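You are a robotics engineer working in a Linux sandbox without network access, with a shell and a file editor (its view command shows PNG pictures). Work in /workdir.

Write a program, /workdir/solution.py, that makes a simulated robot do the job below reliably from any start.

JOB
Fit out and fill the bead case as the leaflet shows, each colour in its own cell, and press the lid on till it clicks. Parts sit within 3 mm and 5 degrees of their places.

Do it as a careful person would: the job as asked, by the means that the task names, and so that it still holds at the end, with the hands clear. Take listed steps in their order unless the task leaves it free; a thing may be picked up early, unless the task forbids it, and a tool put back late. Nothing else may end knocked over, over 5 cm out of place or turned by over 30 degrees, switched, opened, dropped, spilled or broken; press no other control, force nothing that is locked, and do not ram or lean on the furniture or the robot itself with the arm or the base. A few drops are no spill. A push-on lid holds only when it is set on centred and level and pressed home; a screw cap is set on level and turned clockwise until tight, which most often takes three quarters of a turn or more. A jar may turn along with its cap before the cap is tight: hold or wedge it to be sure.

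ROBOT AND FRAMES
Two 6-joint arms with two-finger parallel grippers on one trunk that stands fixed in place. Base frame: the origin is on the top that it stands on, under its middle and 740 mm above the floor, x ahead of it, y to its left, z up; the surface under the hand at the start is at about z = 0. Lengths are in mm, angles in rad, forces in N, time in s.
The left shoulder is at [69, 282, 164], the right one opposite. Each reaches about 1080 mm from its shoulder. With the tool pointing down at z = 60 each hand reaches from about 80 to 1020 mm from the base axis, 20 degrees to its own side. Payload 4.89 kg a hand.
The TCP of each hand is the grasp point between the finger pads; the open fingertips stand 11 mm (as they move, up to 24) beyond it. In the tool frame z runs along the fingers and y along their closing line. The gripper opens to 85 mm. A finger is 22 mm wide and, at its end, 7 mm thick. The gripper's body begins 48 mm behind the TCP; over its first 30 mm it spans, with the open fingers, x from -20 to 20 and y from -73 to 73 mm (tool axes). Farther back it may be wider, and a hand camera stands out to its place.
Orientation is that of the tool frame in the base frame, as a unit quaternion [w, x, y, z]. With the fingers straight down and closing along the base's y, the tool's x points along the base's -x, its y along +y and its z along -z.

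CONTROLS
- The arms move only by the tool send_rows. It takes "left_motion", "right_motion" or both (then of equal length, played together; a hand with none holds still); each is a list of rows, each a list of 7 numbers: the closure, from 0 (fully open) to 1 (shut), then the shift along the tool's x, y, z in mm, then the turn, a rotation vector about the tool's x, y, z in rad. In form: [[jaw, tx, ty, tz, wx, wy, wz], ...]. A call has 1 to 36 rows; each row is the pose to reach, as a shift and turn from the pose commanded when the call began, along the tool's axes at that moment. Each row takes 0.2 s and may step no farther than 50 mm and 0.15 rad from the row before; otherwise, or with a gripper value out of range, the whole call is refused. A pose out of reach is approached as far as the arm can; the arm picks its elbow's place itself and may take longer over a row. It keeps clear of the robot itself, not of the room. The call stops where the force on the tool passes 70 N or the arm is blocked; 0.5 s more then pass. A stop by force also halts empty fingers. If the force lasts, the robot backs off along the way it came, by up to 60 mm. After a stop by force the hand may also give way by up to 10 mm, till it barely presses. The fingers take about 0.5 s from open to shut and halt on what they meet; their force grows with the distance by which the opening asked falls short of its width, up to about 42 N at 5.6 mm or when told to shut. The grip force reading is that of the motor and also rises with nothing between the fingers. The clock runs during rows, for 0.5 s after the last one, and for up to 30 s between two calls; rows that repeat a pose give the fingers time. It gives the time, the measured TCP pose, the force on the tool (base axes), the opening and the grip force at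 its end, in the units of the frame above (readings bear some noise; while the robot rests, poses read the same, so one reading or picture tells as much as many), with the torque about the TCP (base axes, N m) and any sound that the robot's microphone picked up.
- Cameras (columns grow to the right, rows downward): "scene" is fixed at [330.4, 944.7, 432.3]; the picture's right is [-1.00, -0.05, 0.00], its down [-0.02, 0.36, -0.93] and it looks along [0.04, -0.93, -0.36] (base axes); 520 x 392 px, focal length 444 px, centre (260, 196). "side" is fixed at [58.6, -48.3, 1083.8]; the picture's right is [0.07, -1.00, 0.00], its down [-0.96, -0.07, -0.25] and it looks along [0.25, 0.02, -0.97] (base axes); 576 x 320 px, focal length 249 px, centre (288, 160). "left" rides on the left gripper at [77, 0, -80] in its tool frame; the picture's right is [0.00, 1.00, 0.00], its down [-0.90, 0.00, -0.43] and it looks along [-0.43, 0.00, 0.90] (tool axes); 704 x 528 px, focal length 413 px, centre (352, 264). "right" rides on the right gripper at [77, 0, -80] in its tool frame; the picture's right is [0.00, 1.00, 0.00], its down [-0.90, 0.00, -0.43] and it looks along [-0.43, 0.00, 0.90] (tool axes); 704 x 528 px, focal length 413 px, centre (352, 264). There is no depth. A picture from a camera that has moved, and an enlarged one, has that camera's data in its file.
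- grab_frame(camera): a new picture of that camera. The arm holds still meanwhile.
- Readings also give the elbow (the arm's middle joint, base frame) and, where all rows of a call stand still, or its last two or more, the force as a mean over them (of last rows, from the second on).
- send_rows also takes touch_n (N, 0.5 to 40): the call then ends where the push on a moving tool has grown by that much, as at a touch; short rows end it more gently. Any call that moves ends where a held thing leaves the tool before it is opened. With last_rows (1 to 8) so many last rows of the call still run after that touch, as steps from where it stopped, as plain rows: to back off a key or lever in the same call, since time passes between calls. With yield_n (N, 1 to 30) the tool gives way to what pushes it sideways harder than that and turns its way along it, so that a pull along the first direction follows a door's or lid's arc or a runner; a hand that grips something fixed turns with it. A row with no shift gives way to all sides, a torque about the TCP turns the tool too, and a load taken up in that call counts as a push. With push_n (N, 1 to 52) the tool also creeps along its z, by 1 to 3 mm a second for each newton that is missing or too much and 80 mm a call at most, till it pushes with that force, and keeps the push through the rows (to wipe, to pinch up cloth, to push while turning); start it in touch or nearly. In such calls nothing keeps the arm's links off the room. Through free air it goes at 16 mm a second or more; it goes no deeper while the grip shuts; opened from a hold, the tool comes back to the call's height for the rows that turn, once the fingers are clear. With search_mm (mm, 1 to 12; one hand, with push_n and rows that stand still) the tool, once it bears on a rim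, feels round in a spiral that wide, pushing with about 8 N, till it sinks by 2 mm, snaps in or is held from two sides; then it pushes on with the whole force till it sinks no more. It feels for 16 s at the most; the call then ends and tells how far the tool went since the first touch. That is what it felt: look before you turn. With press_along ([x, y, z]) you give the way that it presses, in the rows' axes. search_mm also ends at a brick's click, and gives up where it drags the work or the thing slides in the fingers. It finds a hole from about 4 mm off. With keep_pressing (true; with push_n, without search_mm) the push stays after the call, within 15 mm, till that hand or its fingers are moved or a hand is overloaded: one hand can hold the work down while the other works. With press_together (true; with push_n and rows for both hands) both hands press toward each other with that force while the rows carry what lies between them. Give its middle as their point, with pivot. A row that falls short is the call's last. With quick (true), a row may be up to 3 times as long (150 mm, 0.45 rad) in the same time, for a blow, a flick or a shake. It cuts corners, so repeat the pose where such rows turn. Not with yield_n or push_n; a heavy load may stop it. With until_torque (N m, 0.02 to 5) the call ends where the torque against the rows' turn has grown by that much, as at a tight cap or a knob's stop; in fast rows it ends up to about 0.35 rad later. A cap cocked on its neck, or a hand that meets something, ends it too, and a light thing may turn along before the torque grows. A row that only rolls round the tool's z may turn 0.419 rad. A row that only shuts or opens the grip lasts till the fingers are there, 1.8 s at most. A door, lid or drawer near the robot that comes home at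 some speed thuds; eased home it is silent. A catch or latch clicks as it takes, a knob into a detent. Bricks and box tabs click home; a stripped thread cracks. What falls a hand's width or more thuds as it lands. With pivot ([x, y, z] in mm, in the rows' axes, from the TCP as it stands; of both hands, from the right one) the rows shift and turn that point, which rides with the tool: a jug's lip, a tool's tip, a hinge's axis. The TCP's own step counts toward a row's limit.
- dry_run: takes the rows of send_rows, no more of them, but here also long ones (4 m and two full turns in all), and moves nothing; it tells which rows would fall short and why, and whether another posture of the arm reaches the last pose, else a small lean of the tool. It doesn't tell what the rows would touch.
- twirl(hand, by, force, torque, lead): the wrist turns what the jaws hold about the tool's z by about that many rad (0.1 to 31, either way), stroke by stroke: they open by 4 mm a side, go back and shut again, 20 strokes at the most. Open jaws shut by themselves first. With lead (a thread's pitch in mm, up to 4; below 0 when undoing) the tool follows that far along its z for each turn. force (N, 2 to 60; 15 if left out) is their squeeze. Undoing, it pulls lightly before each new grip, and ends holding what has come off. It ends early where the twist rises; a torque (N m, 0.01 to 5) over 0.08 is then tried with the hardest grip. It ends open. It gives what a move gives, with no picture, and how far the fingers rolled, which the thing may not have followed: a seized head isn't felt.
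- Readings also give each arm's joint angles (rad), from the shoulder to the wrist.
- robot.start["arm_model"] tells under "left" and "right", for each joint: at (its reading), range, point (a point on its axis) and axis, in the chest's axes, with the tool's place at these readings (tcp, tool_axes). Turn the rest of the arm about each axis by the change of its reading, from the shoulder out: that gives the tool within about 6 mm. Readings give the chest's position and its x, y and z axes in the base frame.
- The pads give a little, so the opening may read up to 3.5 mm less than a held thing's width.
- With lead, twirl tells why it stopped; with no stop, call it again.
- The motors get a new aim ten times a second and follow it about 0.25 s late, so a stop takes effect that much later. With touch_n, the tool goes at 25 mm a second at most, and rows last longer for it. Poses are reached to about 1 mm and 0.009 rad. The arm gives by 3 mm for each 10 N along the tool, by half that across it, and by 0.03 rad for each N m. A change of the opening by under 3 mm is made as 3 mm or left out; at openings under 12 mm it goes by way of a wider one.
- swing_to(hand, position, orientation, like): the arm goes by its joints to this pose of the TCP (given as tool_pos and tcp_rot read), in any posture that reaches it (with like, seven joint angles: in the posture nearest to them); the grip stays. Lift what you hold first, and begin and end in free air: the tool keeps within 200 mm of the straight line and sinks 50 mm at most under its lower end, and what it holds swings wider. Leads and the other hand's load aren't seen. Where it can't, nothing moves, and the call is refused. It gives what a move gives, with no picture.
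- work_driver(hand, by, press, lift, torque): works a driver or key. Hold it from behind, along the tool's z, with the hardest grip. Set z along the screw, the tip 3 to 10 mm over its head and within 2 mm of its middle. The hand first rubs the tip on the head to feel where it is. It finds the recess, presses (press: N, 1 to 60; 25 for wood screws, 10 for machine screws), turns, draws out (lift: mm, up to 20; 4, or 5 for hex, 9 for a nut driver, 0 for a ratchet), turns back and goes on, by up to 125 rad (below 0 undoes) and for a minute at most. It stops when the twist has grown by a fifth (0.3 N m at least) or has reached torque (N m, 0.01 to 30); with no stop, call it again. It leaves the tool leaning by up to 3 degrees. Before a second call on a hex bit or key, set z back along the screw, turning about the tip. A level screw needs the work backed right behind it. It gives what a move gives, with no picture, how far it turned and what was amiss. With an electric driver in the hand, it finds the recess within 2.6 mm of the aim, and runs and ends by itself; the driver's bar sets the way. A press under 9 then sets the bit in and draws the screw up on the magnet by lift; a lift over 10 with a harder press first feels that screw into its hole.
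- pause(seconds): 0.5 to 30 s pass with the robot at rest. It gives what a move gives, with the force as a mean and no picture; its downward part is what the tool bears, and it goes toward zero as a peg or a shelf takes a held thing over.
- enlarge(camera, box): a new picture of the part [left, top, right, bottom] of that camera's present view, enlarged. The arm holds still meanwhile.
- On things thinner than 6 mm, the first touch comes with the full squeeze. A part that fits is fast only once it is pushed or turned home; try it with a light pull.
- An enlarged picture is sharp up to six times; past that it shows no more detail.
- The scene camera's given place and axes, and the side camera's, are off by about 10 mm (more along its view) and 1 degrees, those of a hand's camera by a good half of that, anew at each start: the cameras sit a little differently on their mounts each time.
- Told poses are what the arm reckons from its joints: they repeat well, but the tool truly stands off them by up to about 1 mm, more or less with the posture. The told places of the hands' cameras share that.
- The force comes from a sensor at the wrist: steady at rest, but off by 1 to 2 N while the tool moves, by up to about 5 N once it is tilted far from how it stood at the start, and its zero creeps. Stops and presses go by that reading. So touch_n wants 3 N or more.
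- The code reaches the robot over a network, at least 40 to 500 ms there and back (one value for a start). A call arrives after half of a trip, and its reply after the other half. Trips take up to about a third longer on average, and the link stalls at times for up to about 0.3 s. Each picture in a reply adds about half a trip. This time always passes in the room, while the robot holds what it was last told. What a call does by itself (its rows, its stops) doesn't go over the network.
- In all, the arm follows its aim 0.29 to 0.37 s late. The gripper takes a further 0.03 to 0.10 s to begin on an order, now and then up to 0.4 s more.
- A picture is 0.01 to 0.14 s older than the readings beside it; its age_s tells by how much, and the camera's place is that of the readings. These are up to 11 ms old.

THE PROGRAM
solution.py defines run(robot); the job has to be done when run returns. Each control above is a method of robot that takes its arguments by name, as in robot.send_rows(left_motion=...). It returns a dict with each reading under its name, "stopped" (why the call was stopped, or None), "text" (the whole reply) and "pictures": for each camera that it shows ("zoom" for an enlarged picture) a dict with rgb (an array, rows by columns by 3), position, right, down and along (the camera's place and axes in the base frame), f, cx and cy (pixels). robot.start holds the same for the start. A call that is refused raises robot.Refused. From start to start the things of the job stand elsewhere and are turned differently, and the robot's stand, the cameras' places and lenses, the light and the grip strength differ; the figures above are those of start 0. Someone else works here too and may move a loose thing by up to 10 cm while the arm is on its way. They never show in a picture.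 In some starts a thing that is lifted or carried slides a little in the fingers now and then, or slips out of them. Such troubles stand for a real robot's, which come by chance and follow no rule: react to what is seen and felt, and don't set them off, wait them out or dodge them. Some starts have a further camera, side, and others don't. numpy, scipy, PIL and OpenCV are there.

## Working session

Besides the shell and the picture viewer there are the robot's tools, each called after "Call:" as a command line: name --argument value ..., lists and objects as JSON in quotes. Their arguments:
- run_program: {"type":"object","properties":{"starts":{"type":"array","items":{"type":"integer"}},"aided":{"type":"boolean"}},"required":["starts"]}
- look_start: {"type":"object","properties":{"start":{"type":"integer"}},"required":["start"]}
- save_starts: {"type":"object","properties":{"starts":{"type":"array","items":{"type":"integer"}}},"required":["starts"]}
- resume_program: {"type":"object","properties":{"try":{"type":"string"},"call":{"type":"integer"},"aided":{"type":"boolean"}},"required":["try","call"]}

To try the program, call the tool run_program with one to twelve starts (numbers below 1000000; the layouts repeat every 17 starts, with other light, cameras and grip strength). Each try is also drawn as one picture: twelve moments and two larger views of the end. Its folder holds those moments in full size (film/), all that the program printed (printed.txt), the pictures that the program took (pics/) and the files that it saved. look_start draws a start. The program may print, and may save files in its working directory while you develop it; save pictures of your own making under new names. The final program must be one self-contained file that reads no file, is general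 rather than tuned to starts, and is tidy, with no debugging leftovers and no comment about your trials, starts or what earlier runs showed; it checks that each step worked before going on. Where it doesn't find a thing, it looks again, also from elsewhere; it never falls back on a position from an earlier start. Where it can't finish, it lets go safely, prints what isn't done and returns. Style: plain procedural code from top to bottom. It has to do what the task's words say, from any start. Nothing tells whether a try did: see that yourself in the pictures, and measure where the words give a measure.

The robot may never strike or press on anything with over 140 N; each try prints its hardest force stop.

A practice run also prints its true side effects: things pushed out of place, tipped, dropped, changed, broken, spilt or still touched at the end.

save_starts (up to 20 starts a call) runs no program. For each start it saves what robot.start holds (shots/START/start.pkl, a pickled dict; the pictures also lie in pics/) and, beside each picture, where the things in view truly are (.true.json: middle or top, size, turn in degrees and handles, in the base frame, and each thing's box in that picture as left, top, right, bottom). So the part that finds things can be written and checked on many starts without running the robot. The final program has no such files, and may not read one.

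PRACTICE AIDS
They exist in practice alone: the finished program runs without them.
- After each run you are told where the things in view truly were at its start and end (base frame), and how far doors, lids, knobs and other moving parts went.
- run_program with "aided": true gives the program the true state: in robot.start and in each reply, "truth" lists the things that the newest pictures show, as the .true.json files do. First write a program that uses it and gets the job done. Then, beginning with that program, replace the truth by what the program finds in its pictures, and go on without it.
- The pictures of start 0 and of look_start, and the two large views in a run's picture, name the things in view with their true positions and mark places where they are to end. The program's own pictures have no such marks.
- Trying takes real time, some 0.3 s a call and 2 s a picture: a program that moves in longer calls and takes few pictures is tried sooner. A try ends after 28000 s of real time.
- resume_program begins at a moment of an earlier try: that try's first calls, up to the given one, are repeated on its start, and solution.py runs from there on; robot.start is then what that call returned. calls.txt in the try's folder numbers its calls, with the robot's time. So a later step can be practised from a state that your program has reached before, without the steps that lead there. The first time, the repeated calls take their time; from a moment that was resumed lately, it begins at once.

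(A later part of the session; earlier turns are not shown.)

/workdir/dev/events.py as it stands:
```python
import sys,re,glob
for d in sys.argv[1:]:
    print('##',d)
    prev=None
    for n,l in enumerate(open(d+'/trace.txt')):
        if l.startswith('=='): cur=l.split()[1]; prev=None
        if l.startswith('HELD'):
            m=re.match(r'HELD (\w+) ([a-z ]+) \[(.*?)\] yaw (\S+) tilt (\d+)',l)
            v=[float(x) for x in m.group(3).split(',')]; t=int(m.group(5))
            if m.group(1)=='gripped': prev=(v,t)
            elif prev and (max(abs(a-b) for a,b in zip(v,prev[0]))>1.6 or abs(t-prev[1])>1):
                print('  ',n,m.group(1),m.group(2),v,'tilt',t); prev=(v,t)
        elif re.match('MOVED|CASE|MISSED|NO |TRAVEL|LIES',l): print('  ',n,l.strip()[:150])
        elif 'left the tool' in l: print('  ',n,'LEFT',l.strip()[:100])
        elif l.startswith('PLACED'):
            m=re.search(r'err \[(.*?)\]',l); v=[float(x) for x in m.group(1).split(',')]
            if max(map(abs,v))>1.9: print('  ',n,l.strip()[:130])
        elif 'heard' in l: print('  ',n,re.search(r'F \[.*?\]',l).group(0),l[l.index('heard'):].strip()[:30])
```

```bash
cd /workdir; cat src/30_see.py; cat dev/lib.py; cat src/dev_trace.py
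```

```text
# ---------------------------------------------------------------- pictures

SINE = 0.43
COSINE = np.sqrt(1 - SINE ** 2)
CAMERA_PLACE = np.array([-77.0, 0.0, 80.0])
CAMERA_AXES = np.array([[0, COSINE, SINE], [1, 0, 0], [0, SINE, -COSINE]])


def block(x, y, low, high, corner=0.0, centre=(0, 0)):
    """The corners of an upright block with these half sizes, rounded as seen from above."""
    turns = np.radians([0, 30, 60, 90] if corner else [0])
    ring = [(sx * (x - corner + corner * np.cos(t)), sy * (y - corner + corner * np.sin(t)))
            for sx in (-1, 1) for sy in (-1, 1) for t in turns]
    return np.array([[u + centre[0], v + centre[1], z] for u, v in ring for z in (low, high)], float)


def drum(radius, low, high):
    turns = np.linspace(0, 2 * np.pi, 48, endpoint=False)
    return np.array([[radius * np.cos(t), radius * np.sin(t), z] for t in turns for z in (low, high)])


def view_from(hand, picture, position, width):
    """A picture with the pose and the opening of the hand that took it."""
    u, _, vt = np.linalg.svd(np.array([picture["right"], picture["down"], picture["along"]]).T)
    return {"hand": hand, "rgb": picture["rgb"].astype(np.float32), "f": picture["f"], "opening": width,
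            "centre": np.array([picture["cx"], picture["cy"]]) - 0.5, "pose": pose_of(position, u @ vt @ CAMERA_AXES.T)}


def camera(view, mount=None):
    """The place and the axes of the camera that took a view."""
    mount = state["mount"][view["hand"]] if mount is None else mount
    turn = axes(view["pose"]) @ CAMERA_AXES
    return to_world(view["pose"], CAMERA_PLACE) + turn @ mount[:3], turn @ axes(mount)


def project(view, points, mount=None):
    """The pixels of these points, and their depths."""
    place, turn = camera(view, mount)
    local = (np.asarray(points, float) - place) @ turn
    depth = np.maximum(local[..., 2], 5.0)
    return local[..., :2] / depth[..., None] * view["f"] + view["centre"], depth


def on_level(view, pixels, height):
    """Where the rays through these pixels meet a level plane."""
    place, turn = camera(view)
    flat = (np.asarray(pixels, float) - view["centre"]) / view["f"]
    rays = np.concatenate([flat, np.ones_like(flat[..., :1])], axis=-1) @ turn.T
    return place + rays * ((height - place[2]) / np.minimum(rays[..., 2], -1e-3))[..., None]


def sample(image, pixels, beyond=0.0):
    """The image's values at these pixels."""
    shape = pixels.shape[:-1]
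    flat = np.clip(pixels.reshape(-1, 2), -1e4, 1e4).astype(np.float32)
    grid = np.pad(flat, ((0, -len(flat) % 1024 + 1024), (0, 0))).reshape(-1, 1024, 2)
    values = cv2.remap(image, grid, None, cv2.INTER_LINEAR, borderValue=(beyond,) * 3)
    return values.reshape(-1, *image.shape[2:])[:len(flat)].reshape(*shape, *image.shape[2:])


def cover(view, solids, grow=0):
    """A mask of the pixels that these convex solids cover."""
    mask = np.zeros(view["rgb"].shape[:2], np.uint8)
    for solid in solids:
        pixels, depth = project(view, solid)
        if depth.max() > 5:
            cv2.fillConvexPoly(mask, cv2.convexHull(np.round(np.clip(pixels, -2e4, 2e4)).astype(np.int32)), 1)
    return cv2.dilate(mask, np.ones((2 * grow + 1,) * 2, np.uint8)) if grow else mask


def finger_solids(p, width):
    """Convex solids that enclose the fingers and their links."""
    tip, half = -tip_reach(width), max(width, 0) / 2
    solids = []
    for side in (-1, 1):
        solids.append(block(11.5, 3.7, tip, tip + 38, centre=(0, side * (half + 3.7))))
        solids.append(np.vstack([block(11.5, 7, tip + 6, tip + 38, centre=(0, side * (half + 7))),
                                 block(15, 12, tip + 38, tip + 52, centre=(0, side * (half + 14)))]))
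        solids.append(np.vstack([block(20, 12, tip + 40, tip + 52, centre=(0, side * (half + 14))),
                                 block(20, 31, 45, 60, centre=(0, side * 42))]))
    return [to_world(p, solid) for solid in solids]


def hidden(view):
    """Where the view's own fingers, and whatever else was said to be in the way, hide the room."""
    if "hidden" not in view:
        solids = finger_solids(view["pose"], view["opening"]) + view.get("in the way", [])
        view["hidden"] = cover(view, solids, 3 if state["mount"][view["hand"]].any() else 25).astype(np.float32)
    return view["hidden"]


# ---------------------------------------------------------------- colours

TABLE_TINT = np.array([1.11, 1.0, 0.82], np.float32)
# For each cap its hue, how far the hue may be off, and the saturation at which the colour begins.
CAPS = {"red": (359, 11, 0.36), "orange": (27, 12, 0.52), "yellow": (49, 9, 0.42), "green": (124, 25, 0.28),
        "teal": (177, 14, 0.33), "blue": (228, 14, 0.33), "purple": (273, 22, 0.24), "pink": (327, 22, 0.2)}


def ramp(values, zero, one):
    return np.clip((values - zero) / (one - zero), 0, 1)


def balance(views):
    """Take one hand's colour balance and brightness from the bare wood in its views."""
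    places = np.stack(np.meshgrid(np.arange(170, 460, 6), np.arange(-330, 330, 6), 0), axis=-1).reshape(-1, 3)
    colours = []
    for view in views:
        pixels = project(view, places)[0]
        colours.append(sample(view["rgb"], pixels[sample(hidden(view), pixels, 1.0) < 0.1]))
    colours = np.vstack(colours)
    warmth = (colours[:, 0] - colours[:, 2]) / (colours[:, 0] + colours[:, 2] + 1)
    wood = colours[np.abs(warmth - np.median(warmth)) < 0.04]
    state["gain"][views[0]["hand"]] = TABLE_TINT / np.median(wood, axis=0)


def colour_map(view, colour):
    """For each pixel, from 0 to 1, how well it shows this colour."""
    if "hsv" not in view:
        rgb = cv2.GaussianBlur(view["rgb"], (0, 0), 0.6) * state["gain"][view["hand"]]
        view["hsv"] = cv2.split(cv2.cvtColor(rgb.astype(np.float32), cv2.COLOR_RGB2HSV))
        view["warmth"] = (rgb[..., 0] - rgb[..., 2]) / (rgb[..., 0] + rgb[..., 2] + 0.1)
    if colour not in view:
        (hue, saturation, value), warmth = view["hsv"], view["warmth"]
        if colour in CAPS:
            middle, spread, pale = CAPS[colour]
            likeness = ramp(np.abs(wrap(hue - middle)), spread + 2, spread - 3) * ramp(saturation, pale - 0.05, pale + 0.08)
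            likeness *= ramp(value, 0.12, 0.22)
        elif colour == "case":
            likeness = ramp(warmth, 0.05, -0.16)
        elif colour == "veiled case":
            likeness = ramp(warmth, 0.06, -0.04)
        elif colour == "handle":
            likeness = ramp(warmth, -0.06, -0.26) * ramp(np.abs(hue - 196), 26, 16)
        elif colour == "white":
            likeness = ramp(saturation, 0.25, 0.1) * ramp(value, 0.4, 0.62)
        elif colour == "bright":
            likeness = ramp(saturation, 0.22, 0.1) * ramp(value, 0.7, 1.35)
        else:
            likeness = ramp(value, 0.75, 0.4) * ramp(warmth, -0.22, -0.08)
        view[colour] = likeness.astype(np.float32)
    return view[colour]


# ---------------------------------------------------------------- fitting outlines

def outline(view, p, solid, spacing=5.0):
    """Points of a convex solid that lie on its outline in a view: in its own axes, as pixels, and their normals."""
    pixels, depth = project(view, to_world(p, solid))
    first = cv2.convexHull(pixels.astype(np.float32), returnPoints=False)[:, 0]
    second = np.roll(first, -1)
    sides = pixels[second] - pixels[first]
    lengths = np.linalg.norm(sides, axis=1) + 1e-9
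    ends = np.cumsum(lengths)
    along = np.arange(spacing / 2, ends[-1], max(spacing, ends[-1] / 1500))
    k = np.searchsorted(ends, along)
    share = (1 - (ends[k] - along) / lengths[k])[:, None]
    near, far = (1 - share) / depth[first[k], None], share / depth[second[k], None]
    points = (solid[first[k]] * near + solid[second[k]] * far) / (near + far)
    at = pixels[first[k]] + sides[k] * share
    normals = np.c_[sides[k, 1], -sides[k, 0]] / lengths[k, None]
    height, width = view["rgb"].shape[:2]
    shown = (at > 4).all(axis=1) & (at < [width - 5, height - 5]).all(axis=1)
    for offset in (-2, 2):
        shown &= sample(hidden(view), at + offset * normals) < 0.1
    return points[shown], at[shown], normals[shown]


def find_edges(view, colour, at, normals, reach):
    """Along each normal, how far out the colour ends, and how plainly."""
    offsets = np.arange(-reach - 3, reach + 3.1, 0.5)
    lines = at[:, None] + offsets[:, None] * normals[:, None]
    profile = sample(colour_map(view, colour), lines, np.nan)
    profile[sample(hidden(view), lines) > 0.5] = np.nan
    count = len(offsets) - 12
    steps_down = sum(profile[:, 6 - i:6 - i + count] - profile[:, 6 + i:6 + i + count] for i in (1, 2, 3, 4, 5)) / 5
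    steps_down = np.nan_to_num(steps_down)
    best = np.argmax(steps_down * (1 - 0.35 * (offsets[6:-6] / reach) ** 2), axis=1)
    found, strength = offsets[6:-6][best], steps_down[np.arange(len(at)), best]
    close = np.arange(-3, 3.1, 0.5)
    rgb = sample(view["rgb"], at[:, None] + (found[:, None] + close)[..., None] * normals[:, None])
    rgb = rgb / (rgb.mean(axis=2, keepdims=True) + 10) ** (0.0 if colour in ("white", "bright", "dark") else 0.7)
    inside, outside = rgb[:, :3].mean(axis=1), rgb[:, -3:].mean(axis=1)
    change = inside - outside
    share = np.einsum("ijk,ik->ij", rgb[:, 3:-3] - outside[:, None], change) / ((change ** 2).sum(axis=1)[:, None] + 1e-6)
    return found + np.clip(np.clip(share, -0.1, 1.1).sum(axis=1) * 0.5 - 1.75, -1.2, 1.2), strength


def match(views, p, shape, reach):
    """For each view the model's outline points, the pixels where the outline was found, and the normals."""
    matches, shown = [], 0
    for view in views:
        for colour, solid in shape:
            points, at, normals = outline(view, p, solid)
            shown += len(points)
            if len(points):
                offset, strength = find_edges(view, colour, at, normals, reach)
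                clear = strength > 0.2
                matches.append((view, points[clear], (at + offset[:, None] * normals)[clear], normals[clear]))
    return matches, shown


def misfit(matches, p, mount=None):
    errors = [((project(view, to_world(p, points), mount)[0] - found) * normals).sum(axis=1)
              for view, points, found, normals in matches]
    return np.concatenate(errors + [[]])


def fit(views, shape, guess, doubt, reaches=(12, 5, 3)):
    """Move a shape from the guess onto its outline in the views.

    doubt gives how far each of the pose's six numbers may be off, along and about the shape's own axes.
    Returns the pose and the share of the visible outline that was found there.
    """
    doubt = np.asarray(doubt, float)
    free = np.flatnonzero(doubt)
    change, support = np.zeros(len(free)), 0.0

    def moved(values):
        step = np.zeros(6)
        step[free] = values
        return compose(guess, step)

    for reach in reaches:
        matches, shown = match(views, moved(change), shape, reach)
        if sum(len(entry[1]) for entry in matches) < 10:
            return moved(change), 0.0
        scale = max(0.6, reach / 5)

        def residuals(values):
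            errors = misfit(matches, moved(values))
            return np.r_[errors / (1 + (errors / scale) ** 2) ** 0.3, 1.5 * values / doubt[free]]

        change = least_squares(residuals, change, diff_step=None, x_scale=1.0, max_nfev=12, ftol=1e-4).x
        support = np.count_nonzero(np.abs(misfit(matches, moved(change))) < 1.3) / max(shown, 20)
    return moved(change), support


def calibrate(views, guess):
    """Find how one hand's camera sits on its mount, from views of the case.  Returns the case's pose and the support."""
    hand = views[0]["hand"]
    values, support = np.r_[state["mount"][hand], guess[[0, 1, 3]]], 0.0
    doubt = np.array([8, 8, 15, 1, 1, 1])

    def case(values):
        return pose(values[6], values[7], guess[2], values[8])

    for reach in (30, 14, 6, 3, 3):
        matches, shown = match(views, case(values), CASE_SHAPE, reach)
        scale = max(0.5, reach / 4)

        def residuals(values):
            errors = misfit(matches, case(values), values[:6])
            return np.r_[errors / (1 + (errors / scale) ** 2) ** 0.3, values[:6] / doubt]

        values = least_squares(residuals, values, x_scale="jac", max_nfev=20, ftol=1e-5).x
        state["mount"][hand] = values[:6]
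        support = np.count_nonzero(np.abs(misfit(matches, case(values))) < 1.3) / max(shown, 20)
        for view in views:
            view.pop("hidden", None)
    return case(values), support
import pickle, glob, os, sys, time
import numpy as np
np.set_printoptions(suppress=True, precision=2, linewidth=170)
os.chdir('/workdir')
for f in sorted(glob.glob('src/[0-8]*.py')): exec(compile(open(f).read(), f, 'exec'))
def note(*a): pass
def trace(*a): pass
RUNS = sorted(glob.glob('runs/01[12]_start*'), key=lambda d: int(d.split('start')[1]))
def load(run): return pickle.load(open(run + '/log.pkl', 'rb'))
def V(l):
    pic = dict(l['pic'], rgb=cv2.imdecode(l['png'], 1)[..., ::-1]); h = l['hand']
    v = view_from(h, pic, np.array(l['read'][h + '_tool_pos']), l['read'][h + '_opening']); v['tag'] = l['tag']
    t = l['truth']; v['truth'] = (t['things'] if isinstance(t, dict) else t) or []
    return v
def T(v, name): return [t for t in v['truth'] if t['name'] == name]
def TP(t): return pose(*t['centre'], t['yaw'])
def near(v, name, p): return min(T(v, name), key=lambda t: np.linalg.norm(np.array(t['centre']) - p[:3]))
def setup(run):
    state['mount'] = {h: np.zeros(6) for h in HANDS}
    if os.path.exists(run + '/cal.pkl'): state.update(pickle.load(open(run + '/cal.pkl', 'rb')))
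    return load(run)
def draw(v, items=(), mask=False, gain=1.0):
    im = np.clip(v['rgb'] * gain, 0, 255).astype(np.uint8)[..., ::-1].copy()
    if mask:
        cs, _ = cv2.findContours((hidden(v) > .5).astype(np.uint8), cv2.RETR_LIST, cv2.CHAIN_APPROX_NONE); cv2.drawContours(im, cs, -1, (255, 0, 255), 1)
    for p, shape, col in items:
        for _, solid in shape:
            for q in outline(v, p, solid, 4)[1]: cv2.circle(im, tuple(np.round(q * 8).astype(int)), 7, col, -1, cv2.LINE_AA, 3)
    return im
def sheet(ims, cols, out='tmp/a.png', width=1600):
    ims = [i if i.ndim == 3 else cv2.cvtColor(i, cv2.COLOR_GRAY2BGR) for i in ims]
    while len(ims) % cols: ims.append(ims[0] * 0)
    im = np.vstack([np.hstack(ims[i:i + cols]) for i in range(0, len(ims), cols)]); s = min(1, width / im.shape[1])
    cv2.imwrite(out, cv2.resize(im, None, fx=s, fy=s, interpolation=cv2.INTER_AREA))
def setup(run):
    L = load(run); state['mount'] = {h: np.zeros(6) for h in HANDS}; state['gain'] = {}
    for h in HANDS: balance([V(l) for l in L if l['tag'] == 'survey' and l['hand'] == h])
    if os.path.exists(run + '/cal.pkl'): state.update(pickle.load(open(run + '/cal.pkl', 'rb')))
    return L
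def pick(L, tag, k=0): return V([l for l in L if l['tag'].startswith(tag)][k])
def gray(m): return (np.clip(m, 0, 1) * 255).astype(np.uint8)

# ---- development only
import pickle
LOG = []
_f = None
def note(*a):
    global _f
    if _f is None:
        _f = open("trace.txt", "w")
    print(*[np.round(x, 1).tolist() if isinstance(x, np.ndarray) else (round(float(x), 2) if isinstance(x, (float, np.floating)) else x) for x in a], file=_f, flush=True)
def trace(kind, hand, p, reply):
    extra = [l for l in reply["text"].split("\n") if not l.startswith(("left_", "right_", "left j", "right j", "chest", "time_s"))]
    note("   ", reply["time_s"], hand[0], p, "err", measured(hand)[:3] - p[:3], "F", reply[hand + "_contact_force"], "op", reply[hand + "_opening"], reply[hand + "_grasp_force"], *extra)
def keep(tag, hand, picture, reply, **more):
    ok, png = cv2.imencode(".png", picture["rgb"][..., ::-1], [cv2.IMWRITE_PNG_COMPRESSION, 1])
    LOG.append(dict(tag=tag, hand=hand, pic={k: v for k, v in picture.items() if k != "rgb"}, png=png, truth=reply.get("truth"),
                    read={k: v for k, v in state["reply"].items() if k not in ("pictures", "truth", "text")}, **more))
    note("  pic", len(LOG) - 1, tag, hand)
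def dump():
    pickle.dump(LOG, open("log.pkl", "wb"))
```

```bash
cd /workdir; cat src/aided_main.py; cat dev/show.py
```

```text
def things_of(r):
    t = r.get("truth")
    return t["things"] if isinstance(t, dict) else (t or [])

WORLD = {}
def snap(hand, tag, **more):
    r = state["robot"].grab_frame(camera=hand)
    keep(tag, hand, r["pictures"][hand], r, **more)
    return things_of(r)

def tpose(t):
    return pose(t["centre"][0], t["centre"][1], t["centre"][2], t["yaw"])

def nearest(things, name, p):
    c = [t for t in things if t["name"] == name]
    return min(c, key=lambda t: np.linalg.norm(np.array(t["centre"]) - p[:3])) if c else None

def aim(target, yaw, pitch, dist, roll=0.0, lift=0.15):
    p = pose(0, 0, 0, yaw, pitch, roll); R = axes(p)
    along = R @ [0.43, 0, -0.903]; down = R @ [0.903, 0, 0.43]
    p[:3] = np.array(target) - along * dist + down * dist * lift - R @ [-77, 0, 80]
    return p

def report(hand, name, things, tag, g):
    want = compose(measured(hand), inverse(g))
    t = nearest(things, name, want)
    d = to_local(measured(hand), t["centre"]) - inverse(g)[:3]
    note("HELD", tag, name, d, "yaw", wrap(t["yaw"] - want[3], 180), "tilt", t["tilt"], t["centre"], "op", opening(hand))
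    return t, d

def grasps(name, t):
    out = []
    if name == "bead pot":
        for pitch in (0, -20, 20, -35, 35, -50, 50):
            for yaw in range(-180, 180, 15):
                g = backed_off(pose(0, 0, 21 - (5 if pitch else 0), yaw - t[3], pitch), tip_reach(33) - 9 - (4 if pitch else 0))
                out.append((abs(pitch) + (40 if pitch else 0), g))
        return out
    for flip in (0, 180):
        if name == "long divider": out.append((0, pose(0, 0, 23.9, flip)))
        if name == "short divider":
            for pitch in (0, -15, 15): out.append((abs(pitch) * 2, backed_off(pose(-21.5, 0, 0, flip, pitch), 23.9)))
        if name == "clip box":
            for pitch in (0, -15, 15, -30, 30): out.append((abs(pitch) * 2, backed_off(pose(0, 0, 10, flip, pitch), 24)))
        if name == "case lid": out.append((0, pose(0, 0, 19 - 16 + 24, flip)))
    return out

def effort(hand, p, back=60):
    gap = min(clearance(hand, p), clearance(hand, backed_off(p, back)))
    if gap < 4: return 1e4
    p = unwound(hand, p)
    return max(0, 25 - gap) * 1.5 + max(0, 30 - room(p)) * 0.7 + 0.06 * abs(p[3] + 25 * SIDE[hand]) + 0.06 * max(0, -p[1] * SIDE[hand])

def choose(name, t, goals):
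    best = []
    for hand in HANDS:
        for cost, g in grasps(name, t):
            a = compose(t, g)
            c = cost + effort(hand, a) + (0 if hand == state.get("last") else 3)
            if c > 1e3: continue
            if name == "bead pot":
                best.append((c, hand, g, None)); continue
            for k, goal in enumerate(goals):
                best.append((c + effort(hand, compose(goal, g) + UP * 15), hand, g, k))
    return sorted(best, key=lambda b: b[0])

def run(robot):
    state.update(robot=robot, reply=robot.start, jaw={h: 85 for h in HANDS})
    state["commanded"] = {h: measured(h) for h in HANDS}
    state["at"] = {h: measured(h) * [1, 1, 1, 0, 0, 0] for h in HANDS}
    try:
        job(robot)
    except Exception:
        import traceback; traceback.print_exc(); note(traceback.format_exc())
    dump()

def case_of(things):
    c = tpose(nearest(things, "bead case", np.zeros(3))); c[2] = 0
    return c

OPEN = {"long divider": 24, "short divider": 24, "bead pot": 52, "clip box": 42, "case lid": 40}
def pick(name, t, goals):
    for attempt in range(4):
        for c, h, g, k in choose(name, t, goals)[:8]:
            park(OTHER[h]) if name == "bead pot" or True else None
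            a = unwound(h, compose(t, g))
            state["jaw"][h] = OPEN[name]
            hover = backed_off(a, 75)
            if travel(h, hover) is None and in_reach(h, [a, a + UP * 12]): break
        else:
            note("NO GRASP"); return None
        state["last"] = h
        note("grasp", h, c, a, clearance(h, a))
        th = snap(h, "hover " + name); t2 = nearest(th, name, t)
        if apart(tpose(t2), t) > 4 or abs(wrap(t2["yaw"] - t[3])) > 4:
            note("MOVED", name, t, tpose(t2)); t = tpose(t2); continue
        t = tpose(t2); a = unwound(h, compose(t, g))
        settle(h, backed_off(a, 28)); 
        th = snap(h, "near " + name); t2 = nearest(th, name, t)
        if apart(tpose(t2), t) > 4:
            note("MOVED LATE", name, t, tpose(t2)); t = tpose(t2); move(h, [hover]); continue
        stop = move(h, [a], touch_n=8); grip(h, 0)
        report(h, name, snap(h, "gripped " + name), "gripped", g)
        if opening(h) < 1.5:
            note("MISSED", stop); grip(h, OPEN[name]); move(h, [hover]); t = tpose(nearest(snap(h, "missed"), name, t)); continue
        return h, g, k, a
    return None

def carried(h, name, g, tag):
    th = snap(h, tag + " " + name)
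    t, d = report(h, name, th, tag, g)
    return th, t, d

def lost(h, name, t):
    note("LOST", name, t)
    state["jaw"][h] = 85
    for yaw in (0, -70 * SIDE[h]):
        travel(h, aim([t["centre"][0], t["centre"][1], 10], yaw, 20, 260)); t = nearest(snap(h, "lost " + name), name, tpose(t))
    note("LIES", name, t)
    print("LOST", name, t["centre"], t["tilt"])
    return t

def put(name, t, slot, flips, T):
    for attempt in range(3):
        case = state["case"]
        got = pick(name, t, [compose(case, pose(*slot[:3], slot[3] + f)) for f in flips])
        if not got: print("NOT PICKED", name); return
        h, g, k, a = got
        move(h, [a + UP * 12], stride=8)
        if name == "bead pot" and abs(g[4]) > 1:
            move(h, [backed_off(a, 60) + UP * 25])
            options = []
            for spot in [(x, y * SIDE[h]) for x in (220, 260, 180, 300, 340) for y in (150, 190, 110, 230, 60, 0)]:
                free = min(np.linalg.norm(np.maximum(np.abs(to_local(tpose(o), [spot[0], spot[1], 0])[:2]) - np.array(o["size"][:2]) / 2, 0)) for o in T)
                if free < 50: continue
                for yaw in range(-180, 180, 30):
                    e = compose(pose(spot[0], spot[1], 21, yaw), g)
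                    options.append((effort(h, e) + 0.1 * abs(unwound(h, e)[3] - a[3]) + effort(h, pose(spot[0], spot[1], 56)) - min(free, 90) * 0.3, e, spot))
            for _, e, spot in sorted(options, key=lambda o: o[0])[:6]:
                e = unwound(h, e)
                if travel(h, e + UP * 62) is None: break
            th, t2, d = carried(h, name, g, "staging")
            if opening(h) < 20:
                t2 = lost(h, name, t2)
                if t2["tilt"] > 5: return
            else:
                move(h, [e - UP * 3], stride=5, touch_n=4); grip(h, 52); move(h, [backed_off(e, 70)])
                t2 = nearest(snap(h, "staged"), name, pose(spot[0], spot[1], 21))
            t = tpose(t2); continue
        rise = {"long divider": 62, "short divider": 62, "bead pot": 64, "clip box": 64, "case lid": 64}[name]
        stop = move(h, [a + UP * rise], rest=1)
        th, t2, d = carried(h, name, g, "lifted")
        if np.linalg.norm(d) < 25:
            if name == "bead pot":
                yaw = min((wrap(case[3] + f) for f in (0, 180)), key=lambda y: effort(h, pose(*to_world(case, [slot[0], slot[1], 60]), y)))
                turn = yaw - g[3] - case[3]
            else:
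                turn = slot[3] + flips[k]
            place = lambda case: unwound(h, compose(compose(case, pose(*slot[:3], turn)), g))
            up = 14 if name == "case lid" else 56
            stop = travel(h, place(case) + UP * (up + 4))
            if stop: note("TRAVEL", stop)
            th, t2, d = carried(h, name, g, "over")
        if np.linalg.norm(d) >= 25:
            t2 = lost(h, name, t2)
            if t2["tilt"] > 5 or apart(tpose(t2), case) < 100: return
            t = tpose(t2); continue
        if apart(case_of(th), case) > 4:
            note("CASE MOVED", case, case_of(th)); case = state["case"] = case_of(th)
            travel(h, place(case) + UP * (up + 4)); th, t2, d = carried(h, name, g, "over")
        case = state["case"] = case_of(th)
        b = place(case)
        shift = axes(b) @ (d * (np.abs(d) > 1.2)); b = b - np.r_[shift, 0, 0, 0]
        settle(h, b + UP * up)
        th, t2, d = carried(h, name, g, "set")
        if "divider" in name:
            stop = move(h, [b - UP * 2], stride=4, touch_n=10); note("INSERT", name, "left", measured(h)[2] - b[2]); release = 14
        elif name == "case lid":
            move(h, [b - UP * 3], stride=2, touch_n=5); note("LID touch", measured(h)[2] - b[2]); snap(h, "touch lid")
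            for i in range(8):
                move(h, [state["at"][h] - UP * 2], rest=1); note("LID", measured(h)[2] - b[2], nearest(things_of(state["reply"]), name, b))
                if "click" in state["reply"]["text"] and i > 5: break
            move(h, [b + UP]); release = 40
        else:
            tip = b[2] - tip_reach(opening(h))
            lift = max(0, 53.5 - tip) if slot[1] > 0 or name == "clip box" else -2
            move(h, [b + UP * lift], stride=4, touch_n=5); release = opening(h) + 4.5
            note("DOWN", name, measured(h)[2] - b[2])
        before = nearest(snap(h, "down " + name), name, compose(b, inverse(g)))
        grip(h, release); move(h, [b + UP * 80]); th = snap(h, "placed " + name)
        t2 = nearest(th, name, compose(b, inverse(g))); case = state["case"] = case_of(th)
        note("PLACED", name, slot, "err", to_local(case, t2["centre"]) - slot[:3], "before", to_local(case, before["centre"]) - slot[:3], "tilt", t2["tilt"], "yaw", wrap(t2["yaw"] - case[3] - slot[3], 180))
        return

def job(robot):
    T = things_of(robot.start)
    for h in HANDS:
        move(h, [state["at"][h] * [1, 1, 0, 1, 1, 1] + UP * 345])
    for h in HANDS: park(h)
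    case = state["case"] = case_of(T)
    for h in ("right", "left"):
        s = SIDE[h]
        for p in [pose(440, 330 * s, 340, 0, 20), pose(440, 80 * s, 340, 0, 20), pose(300, 40 * s, 340, 0, 30), pose(330, 230 * s, 330, 0, 40), pose(340, 230 * s, 190, 0, 60)]:
            travel(h, p); th = snap(h, "survey")
            if len(th) >= len(T): T = th
        case = state["case"] = case_of(T)
        for yaw, pitch, dist in [(0, 25, 300), (0, -15, 260), (-80, 0, 240), (-150, 5, 260), (-80, 35, 250), (70, 0, 240)]:
            travel(h, aim([case[0], case[1], 40], yaw * s, pitch, dist)); th = snap(h, "cal")
            if len(th) >= len(T): T = th
        if h == "left":
            travel(h, pose(500, 0, 330, 0, -25)); snap(h, "leaflet")
        else: park(h)
    note("things", len(T))
    state["case"] = case_of(T)
    named = lambda name: [tpose(t) for t in T if t["name"] == name]
    for t, y in zip(named("long divider"), (17, -34)):
        note("== long", t); put("long divider", t, (0, y, 19, 0), (0, 180), T)
    for t, x in zip(named("short divider")[::-1], (-45, 0, 45)):
        note("== short", t); put("short divider", t, (x, 13.1, 19, 90), (0,), T)
    cells = [(-68, 43), (-22.5, 43), (22.5, 43), (68, 43), (-68, -8.5), (-22.5, -8.5), (22.5, -8.5), (68, -8.5)]
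    for t, cell in zip(named("bead pot"), cells):
        note("== pot", t, cell); put("bead pot", t, (*cell, 25, 0), (0,), T)
    for t in named("clip box"):
        note("== clip", t); put("clip box", t, (0, -54.5, 24, 0), (0, 180), T)
    h = state["last"]; travel(h, aim([*state["case"][:2], 40], 0, 25, 260)); snap(h, "filled")
    for t in named("case lid"):
        note("== lid", t); put("case lid", t, (0, 0, 63, 0), (0, 180), T)
    h = state["last"]; travel(h, aim([*state["case"][:2], 40], 0, 25, 260)); snap(h, "closed")
    park(h)
import pickle, sys, cv2, numpy as np
L=pickle.load(open(sys.argv[1]+'/log.pkl','rb'))
if len(sys.argv)==2:
    print(' | '.join(f"{i} {l['tag']} {l['hand'][0]}" for i,l in enumerate(L))); sys.exit()
cols=int(sys.argv[2]); ims=[]
for i in map(int,sys.argv[3:]):
    im=cv2.imdecode(L[i]['png'],1); im=cv2.resize(im,(704,528)); cv2.putText(im,f"{i} {L[i]['tag']}",(5,20),0,0.7,(0,255,255),2); ims.append(im)
while len(ims)%cols: ims.append(ims[0]*0)
im=np.vstack([np.hstack(ims[i:i+cols]) for i in range(0,len(ims),cols)])
s=min(1,1600/im.shape[1]); cv2.imwrite('tmp/a.png',cv2.resize(im,None,fx=s,fy=s,interpolation=cv2.INTER_AREA))
```

```bash
cd /workdir; python dev/show.py runs/012_start2; python dev/show.py runs/012_start2 4 0 1 2 3 4 5 7 8 11 12 13 14 15 16 17 19
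```

```text
0 survey r | 1 survey r | 2 survey r | 3 survey r | 4 survey r | 5 cal r | 6 cal r | 7 cal r | 8 cal r | 9 cal r | 10 cal r | 11 survey l | 12 survey l | 13 survey l | 14 survey l | 15 survey l | 16 cal l | 17 cal l | 18 cal l | 19 cal l | 20 cal l | 21 cal l | 22 leaflet l | 23 hover long divider l | 24 near long divider l | 25 gripped long divider l | 26 lifted long divider l | 27 over long divider l | 28 set long divider l | 29 down long divider l | 30 placed long divider l | 31 hover long divider l | 32 near long divider l | 33 gripped long divider l | 34 lifted long divider l | 35 over long divider l | 36 set long divider l | 37 down long divider l | 38 placed long divider l | 39 hover short divider l | 40 near short divider l | 41 gripped short divider l | 42 lifted short divider l | 43 over short divider l | 44 set short divider l | 45 down short divider l | 46 placed short divider l | 47 hover short divider l | 48 near short divider l | 49 gripped short divider l | 50 lifted short divider l | 51 over short divider l | 52 set short divider l | 53 down short divider l | 54 placed short divider l | 55 hover short divider l | 56 near short divider l | 57 gripped short divider l | 58 lifted short divider l | 59 over short divider l | 60 set short divider l | 61 down short divider l | 62 placed short divider l | 63 hover bead pot r | 64 near bead pot r | 65 gripped bead pot r | 66 staging bead pot r | 67 staged r | 68 hover bead pot r | 69 near bead pot r | 70 gripped bead pot r | 71 lifted bead pot r | 72 over bead pot r | 73 set bead pot r | 74 down bead pot r | 75 placed bead pot r | 76 hover bead pot r | 77 near bead pot r | 78 gripped bead pot r | 79 lifted bead pot r | 80 over bead pot r | 81 set bead pot r | 82 down bead pot r | 83 placed bead pot r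 | 84 hover bead pot l | 85 near bead pot l | 86 gripped bead pot l | 87 staging bead pot l | 88 staged l | 89 hover bead pot l | 90 near bead pot l | 91 gripped bead pot l | 92 lifted bead pot l | 93 over bead pot l | 94 set bead pot l | 95 down bead pot l | 96 placed bead pot l | 97 hover bead pot r | 98 near bead pot r | 99 gripped bead pot r | 100 staging bead pot r | 101 staged r | 102 hover bead pot r | 103 near bead pot r | 104 gripped bead pot r | 105 lifted bead pot r | 106 over bead pot r | 107 set bead pot r | 108 down bead pot r | 109 placed bead pot r | 110 hover bead pot l | 111 near bead pot l | 112 gripped bead pot l | 113 lifted bead pot l | 114 over bead pot l | 115 set bead pot l | 116 down bead pot l | 117 placed bead pot l | 118 hover bead pot l | 119 near bead pot l | 120 gripped bead pot l | 121 lifted bead pot l | 122 over bead pot l | 123 set bead pot l | 124 down bead pot l | 125 placed bead pot l | 126 hover bead pot l | 127 near bead pot l | 128 gripped bead pot l | 129 lifted bead pot l | 130 over bead pot l | 131 set bead pot l | 132 down bead pot l | 133 placed bead pot l | 134 hover bead pot l | 135 near bead pot l | 136 gripped bead pot l | 137 lifted bead pot l | 138 over bead pot l | 139 set bead pot l | 140 down bead pot l | 141 placed bead pot l | 142 hover clip box l | 143 near clip box l | 144 gripped clip box l | 145 lifted clip box l | 146 over clip box l | 147 set clip box l | 148 down clip box l | 149 placed clip box l | 150 filled l | 151 hover case lid r | 152 near case lid r | 153 gripped case lid r | 154 lifted case lid r | 155 over case lid r | 156 set case lid r | 157 touch lid r | 158 down case lid r | 159 placed case lid r | 160 closed r
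```

View /workdir/tmp/a.png

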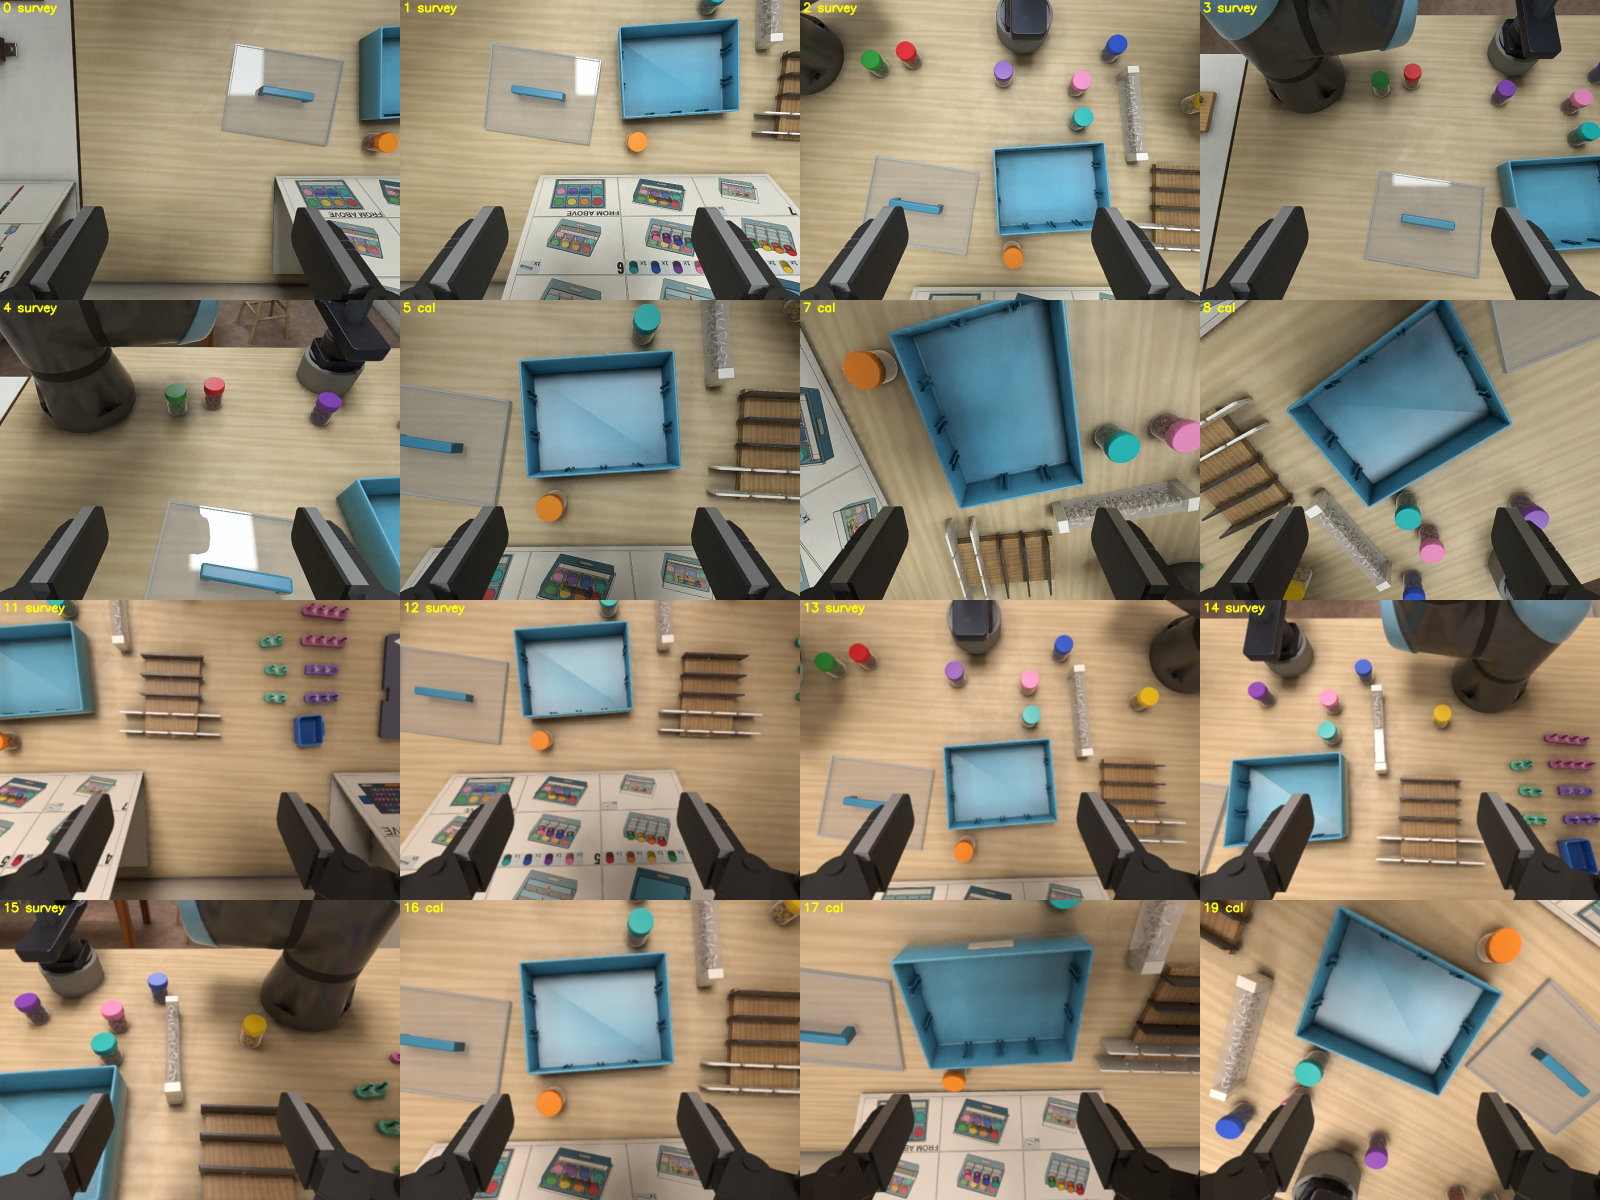

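```bash
cd /workdir; python dev/show.py runs/012_start2 4 23 24 26 28 39 40 42 44 55 56 60 62 143 147 152 156
```

```text
(no output)
```

View /workdir/tmp/a.png

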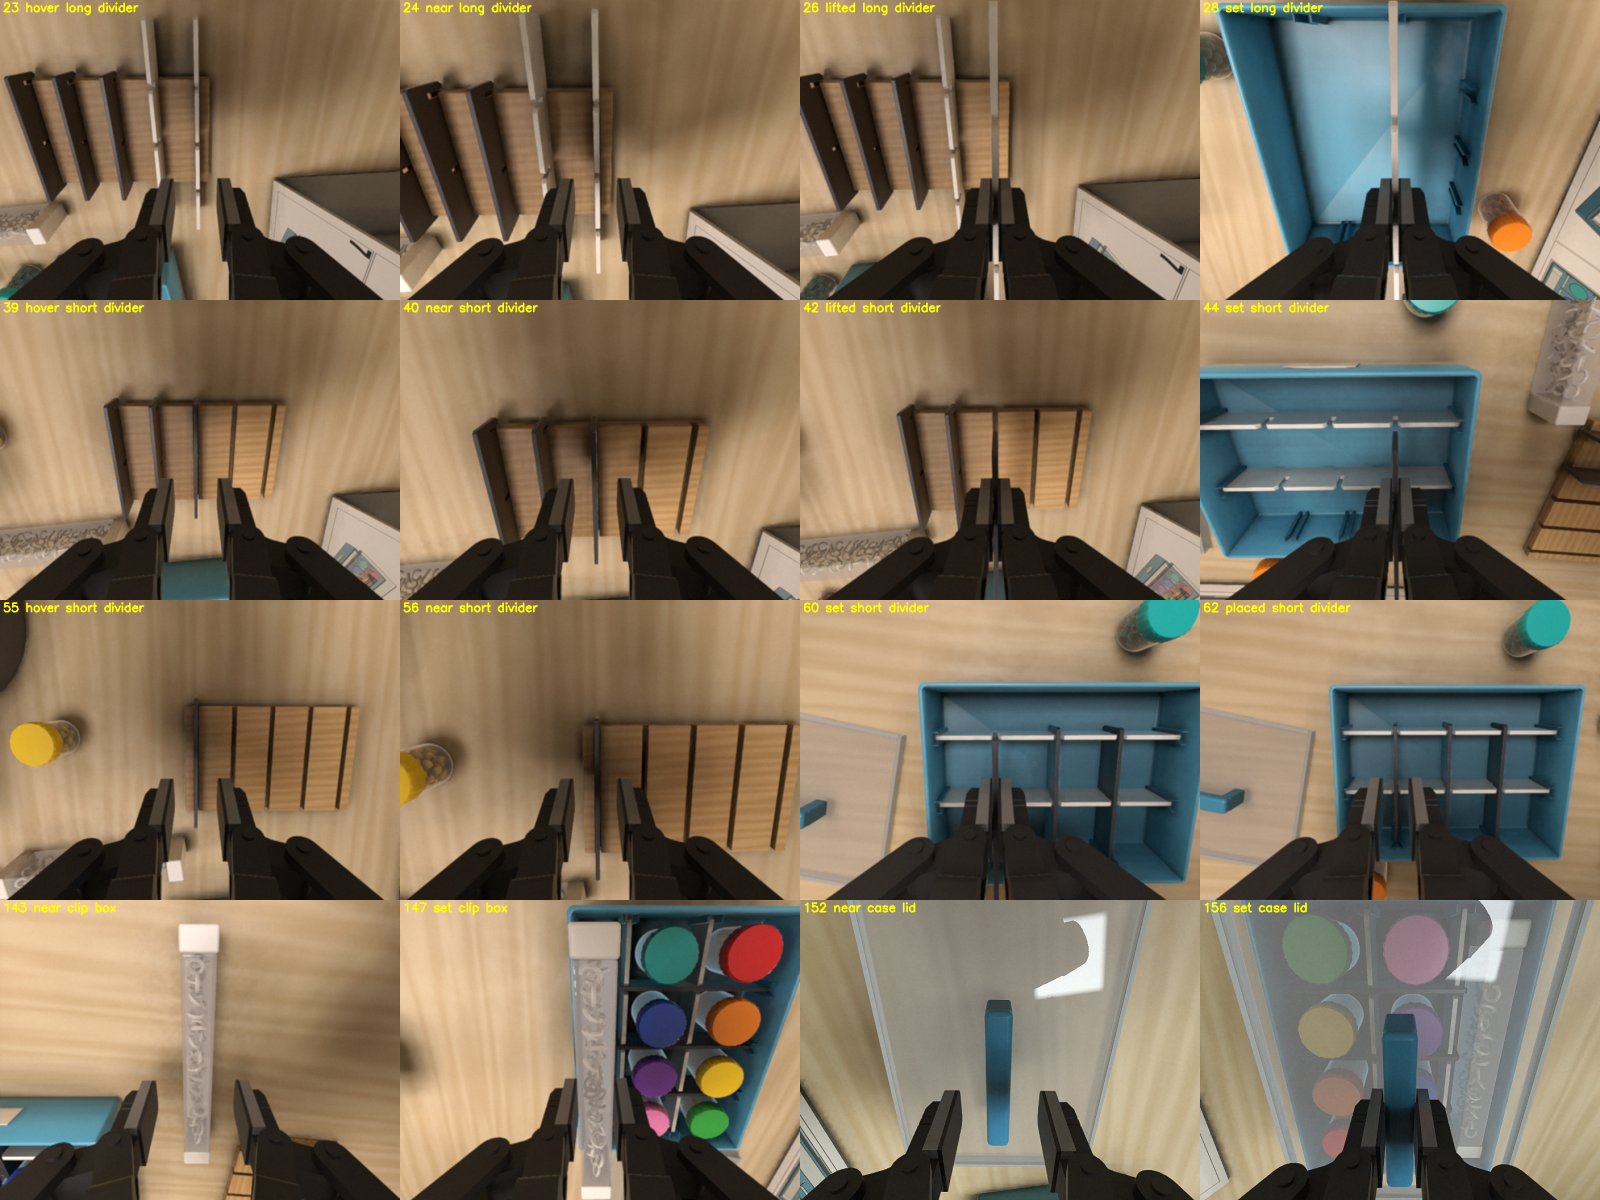

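```bash
cd /workdir; python dev/events.py runs/011_start* runs/012_start* 2>&1 | cut -c1-170 | head -70
```

```text
## runs/011_start1
   129 over short divider [-0.1, 0.9, -0.1] tilt 1
   523 over clip box [1.4, -0.5, -5.9] tilt 0
   533 PLACED clip box (0, -54.5, 24, 0) err [-0.5, 2.3, 0.0] before [-0.6, 1.3, 15.0] tilt 0 yaw 0.0
   570 F [-4.0, -1.1, 19.7] heard: snap
## runs/011_start5
   379 LEFT 400.9 l [258.1, 115.7, 120.2, -88.0, 0.0, 0.0] err [-16.4, 50.7, -0.6] F [-0.8, 0.4, -1.6] op 0.0 36
   380 TRAVEL stopped in row 5 (left hand): the held thing left the tool; the commanded pose is now the measured one
   382 over bead pot [-30.2, 0.8, -63.6] tilt 0
   388 LIES bead pot {'name': 'bead pot', 'centre': [228.0, 194.0, 21.0], 'size': [34.0, 34.0, 42.0], 'yaw': 74.0, 'tilt': 0, 'foot_top_z': [0.0, 42.0]}
   575 F [0.7, -3.1, 20.4] heard: snap
## runs/012_start0
   66 LEFT 94.7 l [466.0, 330.0, 104.9, -84.0, 0.0, 0.0] err [-0.8, 0.0, 0.3] F [0.4, -0.1, -0.2] op 0.0 30.8 s
   68 lifted long divider [10.0, -1.8, -67.3] tilt 90
   74 LIES long divider {'name': 'long divider', 'centre': [464.0, 320.0, 14.0], 'size': [179.0, 3.0, 30.0], 'yaw': -78.0, 'tilt': 90, 'foot_top_z': [12.0, 
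   224 PLACED bead pot (-68, 43, 25, 0) err [1.0, 4.0, 0.0] before [-1.0, 0.0, 16.0] tilt 0 yaw -49.0
   304 over bead pot [0.7, 1.1, -1.6] tilt 1
   501 PLACED clip box (0, -54.5, 24, 0) err [-0.0, 3.5, 0.0] before [-0.0, 2.5, 23.0] tilt 0 yaw 0.0
   541 F [-4.8, -2.2, 20.2] heard: snap
## runs/012_start10
   152 LEFT 184.0 l [380.0, 246.5, 104.9, -90.0, 0.0, 0.0] err [-0.1, -0.3, -0.3] F [-0.3, -0.1, -0.1] op 0.0 33
   154 lifted short divider [-1.3, -0.0, -61.7] tilt 0
   160 LIES short divider {'name': 'short divider', 'centre': [380.0, 226.0, 19.0], 'size': [108.0, 3.0, 30.0], 'yaw': -90.0, 'tilt': 0, 'foot_top_z': [4.0, 
   176 over short divider [0.2, 0.6, -3.1] tilt 5
   388 over bead pot [-0.1, -0.1, -2.3] tilt 0
   411 MISSED stopped in row 1 (left hand): the force on the tool changed by as much as was asked; the commanded pose now lies on the row's line, as far alon
   425 MISSED stopped in row 1 (left hand): the force on the tool changed by as much as was asked; the commanded pose now lies on the row's line, as far alon
   556 over case lid [-0.9, -0.5, -4.3] tilt 0
   572 F [-4.6, -4.7, 23.7] heard: snap
## runs/012_start11
   398 MOVED LATE bead pot [470.0, 368.0, 21.0, -145.0, 0.0, 0.0] [389.0, 357.0, 21.0, -146.0, 0.0, 0.0]
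   527 F [-1.0, -3.8, 17.8] heard: snap
## runs/012_start12
   554 F [-2.0, -2.3, 20.7] heard: snap
## runs/012_start13
   569 F [-2.2, -3.5, 23.1] heard: snap
## runs/012_start2
   565 F [0.2, -3.6, 20.7] heard: snap
## runs/012_start3
   564 F [-6.5, -1.8, 20.6] heard: snap
## runs/012_start4
   324 MOVED LATE bead pot [104.0, -83.0, 21.0, -30.0, 0.0, 0.0] [159.0, -51.0, 21.0, -27.0, 0.0, 0.0]
   548 F [-3.3, -5.3, 20.0] heard: snap
## runs/012_start6
   241 MOVED LATE bead pot [482.0, 98.0, 21.0, -153.0, 0.0, 0.0] [469.0, 39.0, 21.0, -154.0, 0.0, 0.0]
   289 over bead pot [0.3, 0.3, -2.6] tilt 1
   562 F [-0.3, -3.8, 20.3] heard: snap
## runs/012_start7
   67 LEFT 91.3 l [451.0, 271.0, 104.9, -85.0, 0.0, 0.0] err [0.1, 0.4, -0.1] F [0.1, -0.1, -0.6] op 0.0 19.0 s
   69 lifted long divider [-0.4, -32.2, -61.9] tilt 0
   75 LIES long divider {'name': 'long divider', 'centre': [419.0, 269.0, 19.0], 'size': [179.0, 3.0, 30.0], 'yaw': -85.0, 'tilt': 0, 'foot_top_z': [4.0, 34
   107 MOVED long divider [419.0, 269.0, 19.0, -85.0, 0.0, 0.0] [480.0, 272.0, 10.0, -93.0, 0.0, 0.0]
   119 MISSED None
   133 MISSED stopped in row 1 (left hand): the force on the tool changed by as much as was asked; the commanded pose now lies on the row's line, as far alon
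   146 MISSED stopped in row 1 (left hand): the force on the tool changed by as much as was asked; the commanded pose now lies on the row's line, as far alon
   170 MOVED short divider [386.0, 266.0, 19.0, -85.0, 0.0, 0.0] [371.0, 267.0, 19.0, -87.0, 0.0, 0.0]
   203 MOVED short divider [353.0, 263.0, 19.0, -85.0, 0.0, 0.0] [338.0, 265.0, 19.0, -86.0, 0.0, 0.0]
   236 MOVED short divider [320.0, 260.0, 19.0, -85.0, 0.0, 0.0] [305.0, 262.0, 19.0, -87.0, 0.0, 0.0]
   611 F [-0.8, -2.1, 20.2] heard: snap
## runs/012_start8
   111 PLACED long divider (0, -34, 19, 0) err [-0.2, -0.4, 28.0] before [-0.2, -0.4, 28.0] tilt 4 yaw 1.0
   157 PLACED short divider (-45, 13.1, 19, 90) err [0.9, -1.1, 28.0] before [0.9, -1.1, 30.0] tilt 4 yaw 0.0
   190 over short divider [-0.3, -0.4, -2.6] tilt 4
   202 PLACED short divider (0, 13.1, 19, 90) err [0.1, -0.9, 22.0] before [-0.1, 0.1, 23.0] tilt 5 yaw 1.0
   244 PLACED short divider (45, 13.1, 19, 90) err [0.5, 0.2, 16.0] before [0.6, -0.8, 33.0] tilt 5 yaw 0.0
   307 lifted bead pot [0.5, -0.1, -2.3] tilt 0
   413 PLACED bead pot (-68, -8.5, 25, 0) err [0.2, 2.0, 0.0] before [0.2, 2.0, 23.0] tilt 0 yaw 35.0
   442 PLACED bead pot (-22.5, -8.5, 25, 0) err [1.1, 2.5, 0.0] before [1.0, 3.5, 19.0] tilt 0 yaw 56.0
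   469 PLACED bead pot (22.5, -8.5, 25, 0) err [-0.4, 2.9, 0.0] before [-0.5, 3.9, 14.0] tilt 0 yaw 6.0
   499 PLACED bead pot (68, -8.5, 25, 0) err [-0.8, 3.2, 0.0] before [-1.1, 5.2, 8.0] tilt 0 yaw -40.0
```

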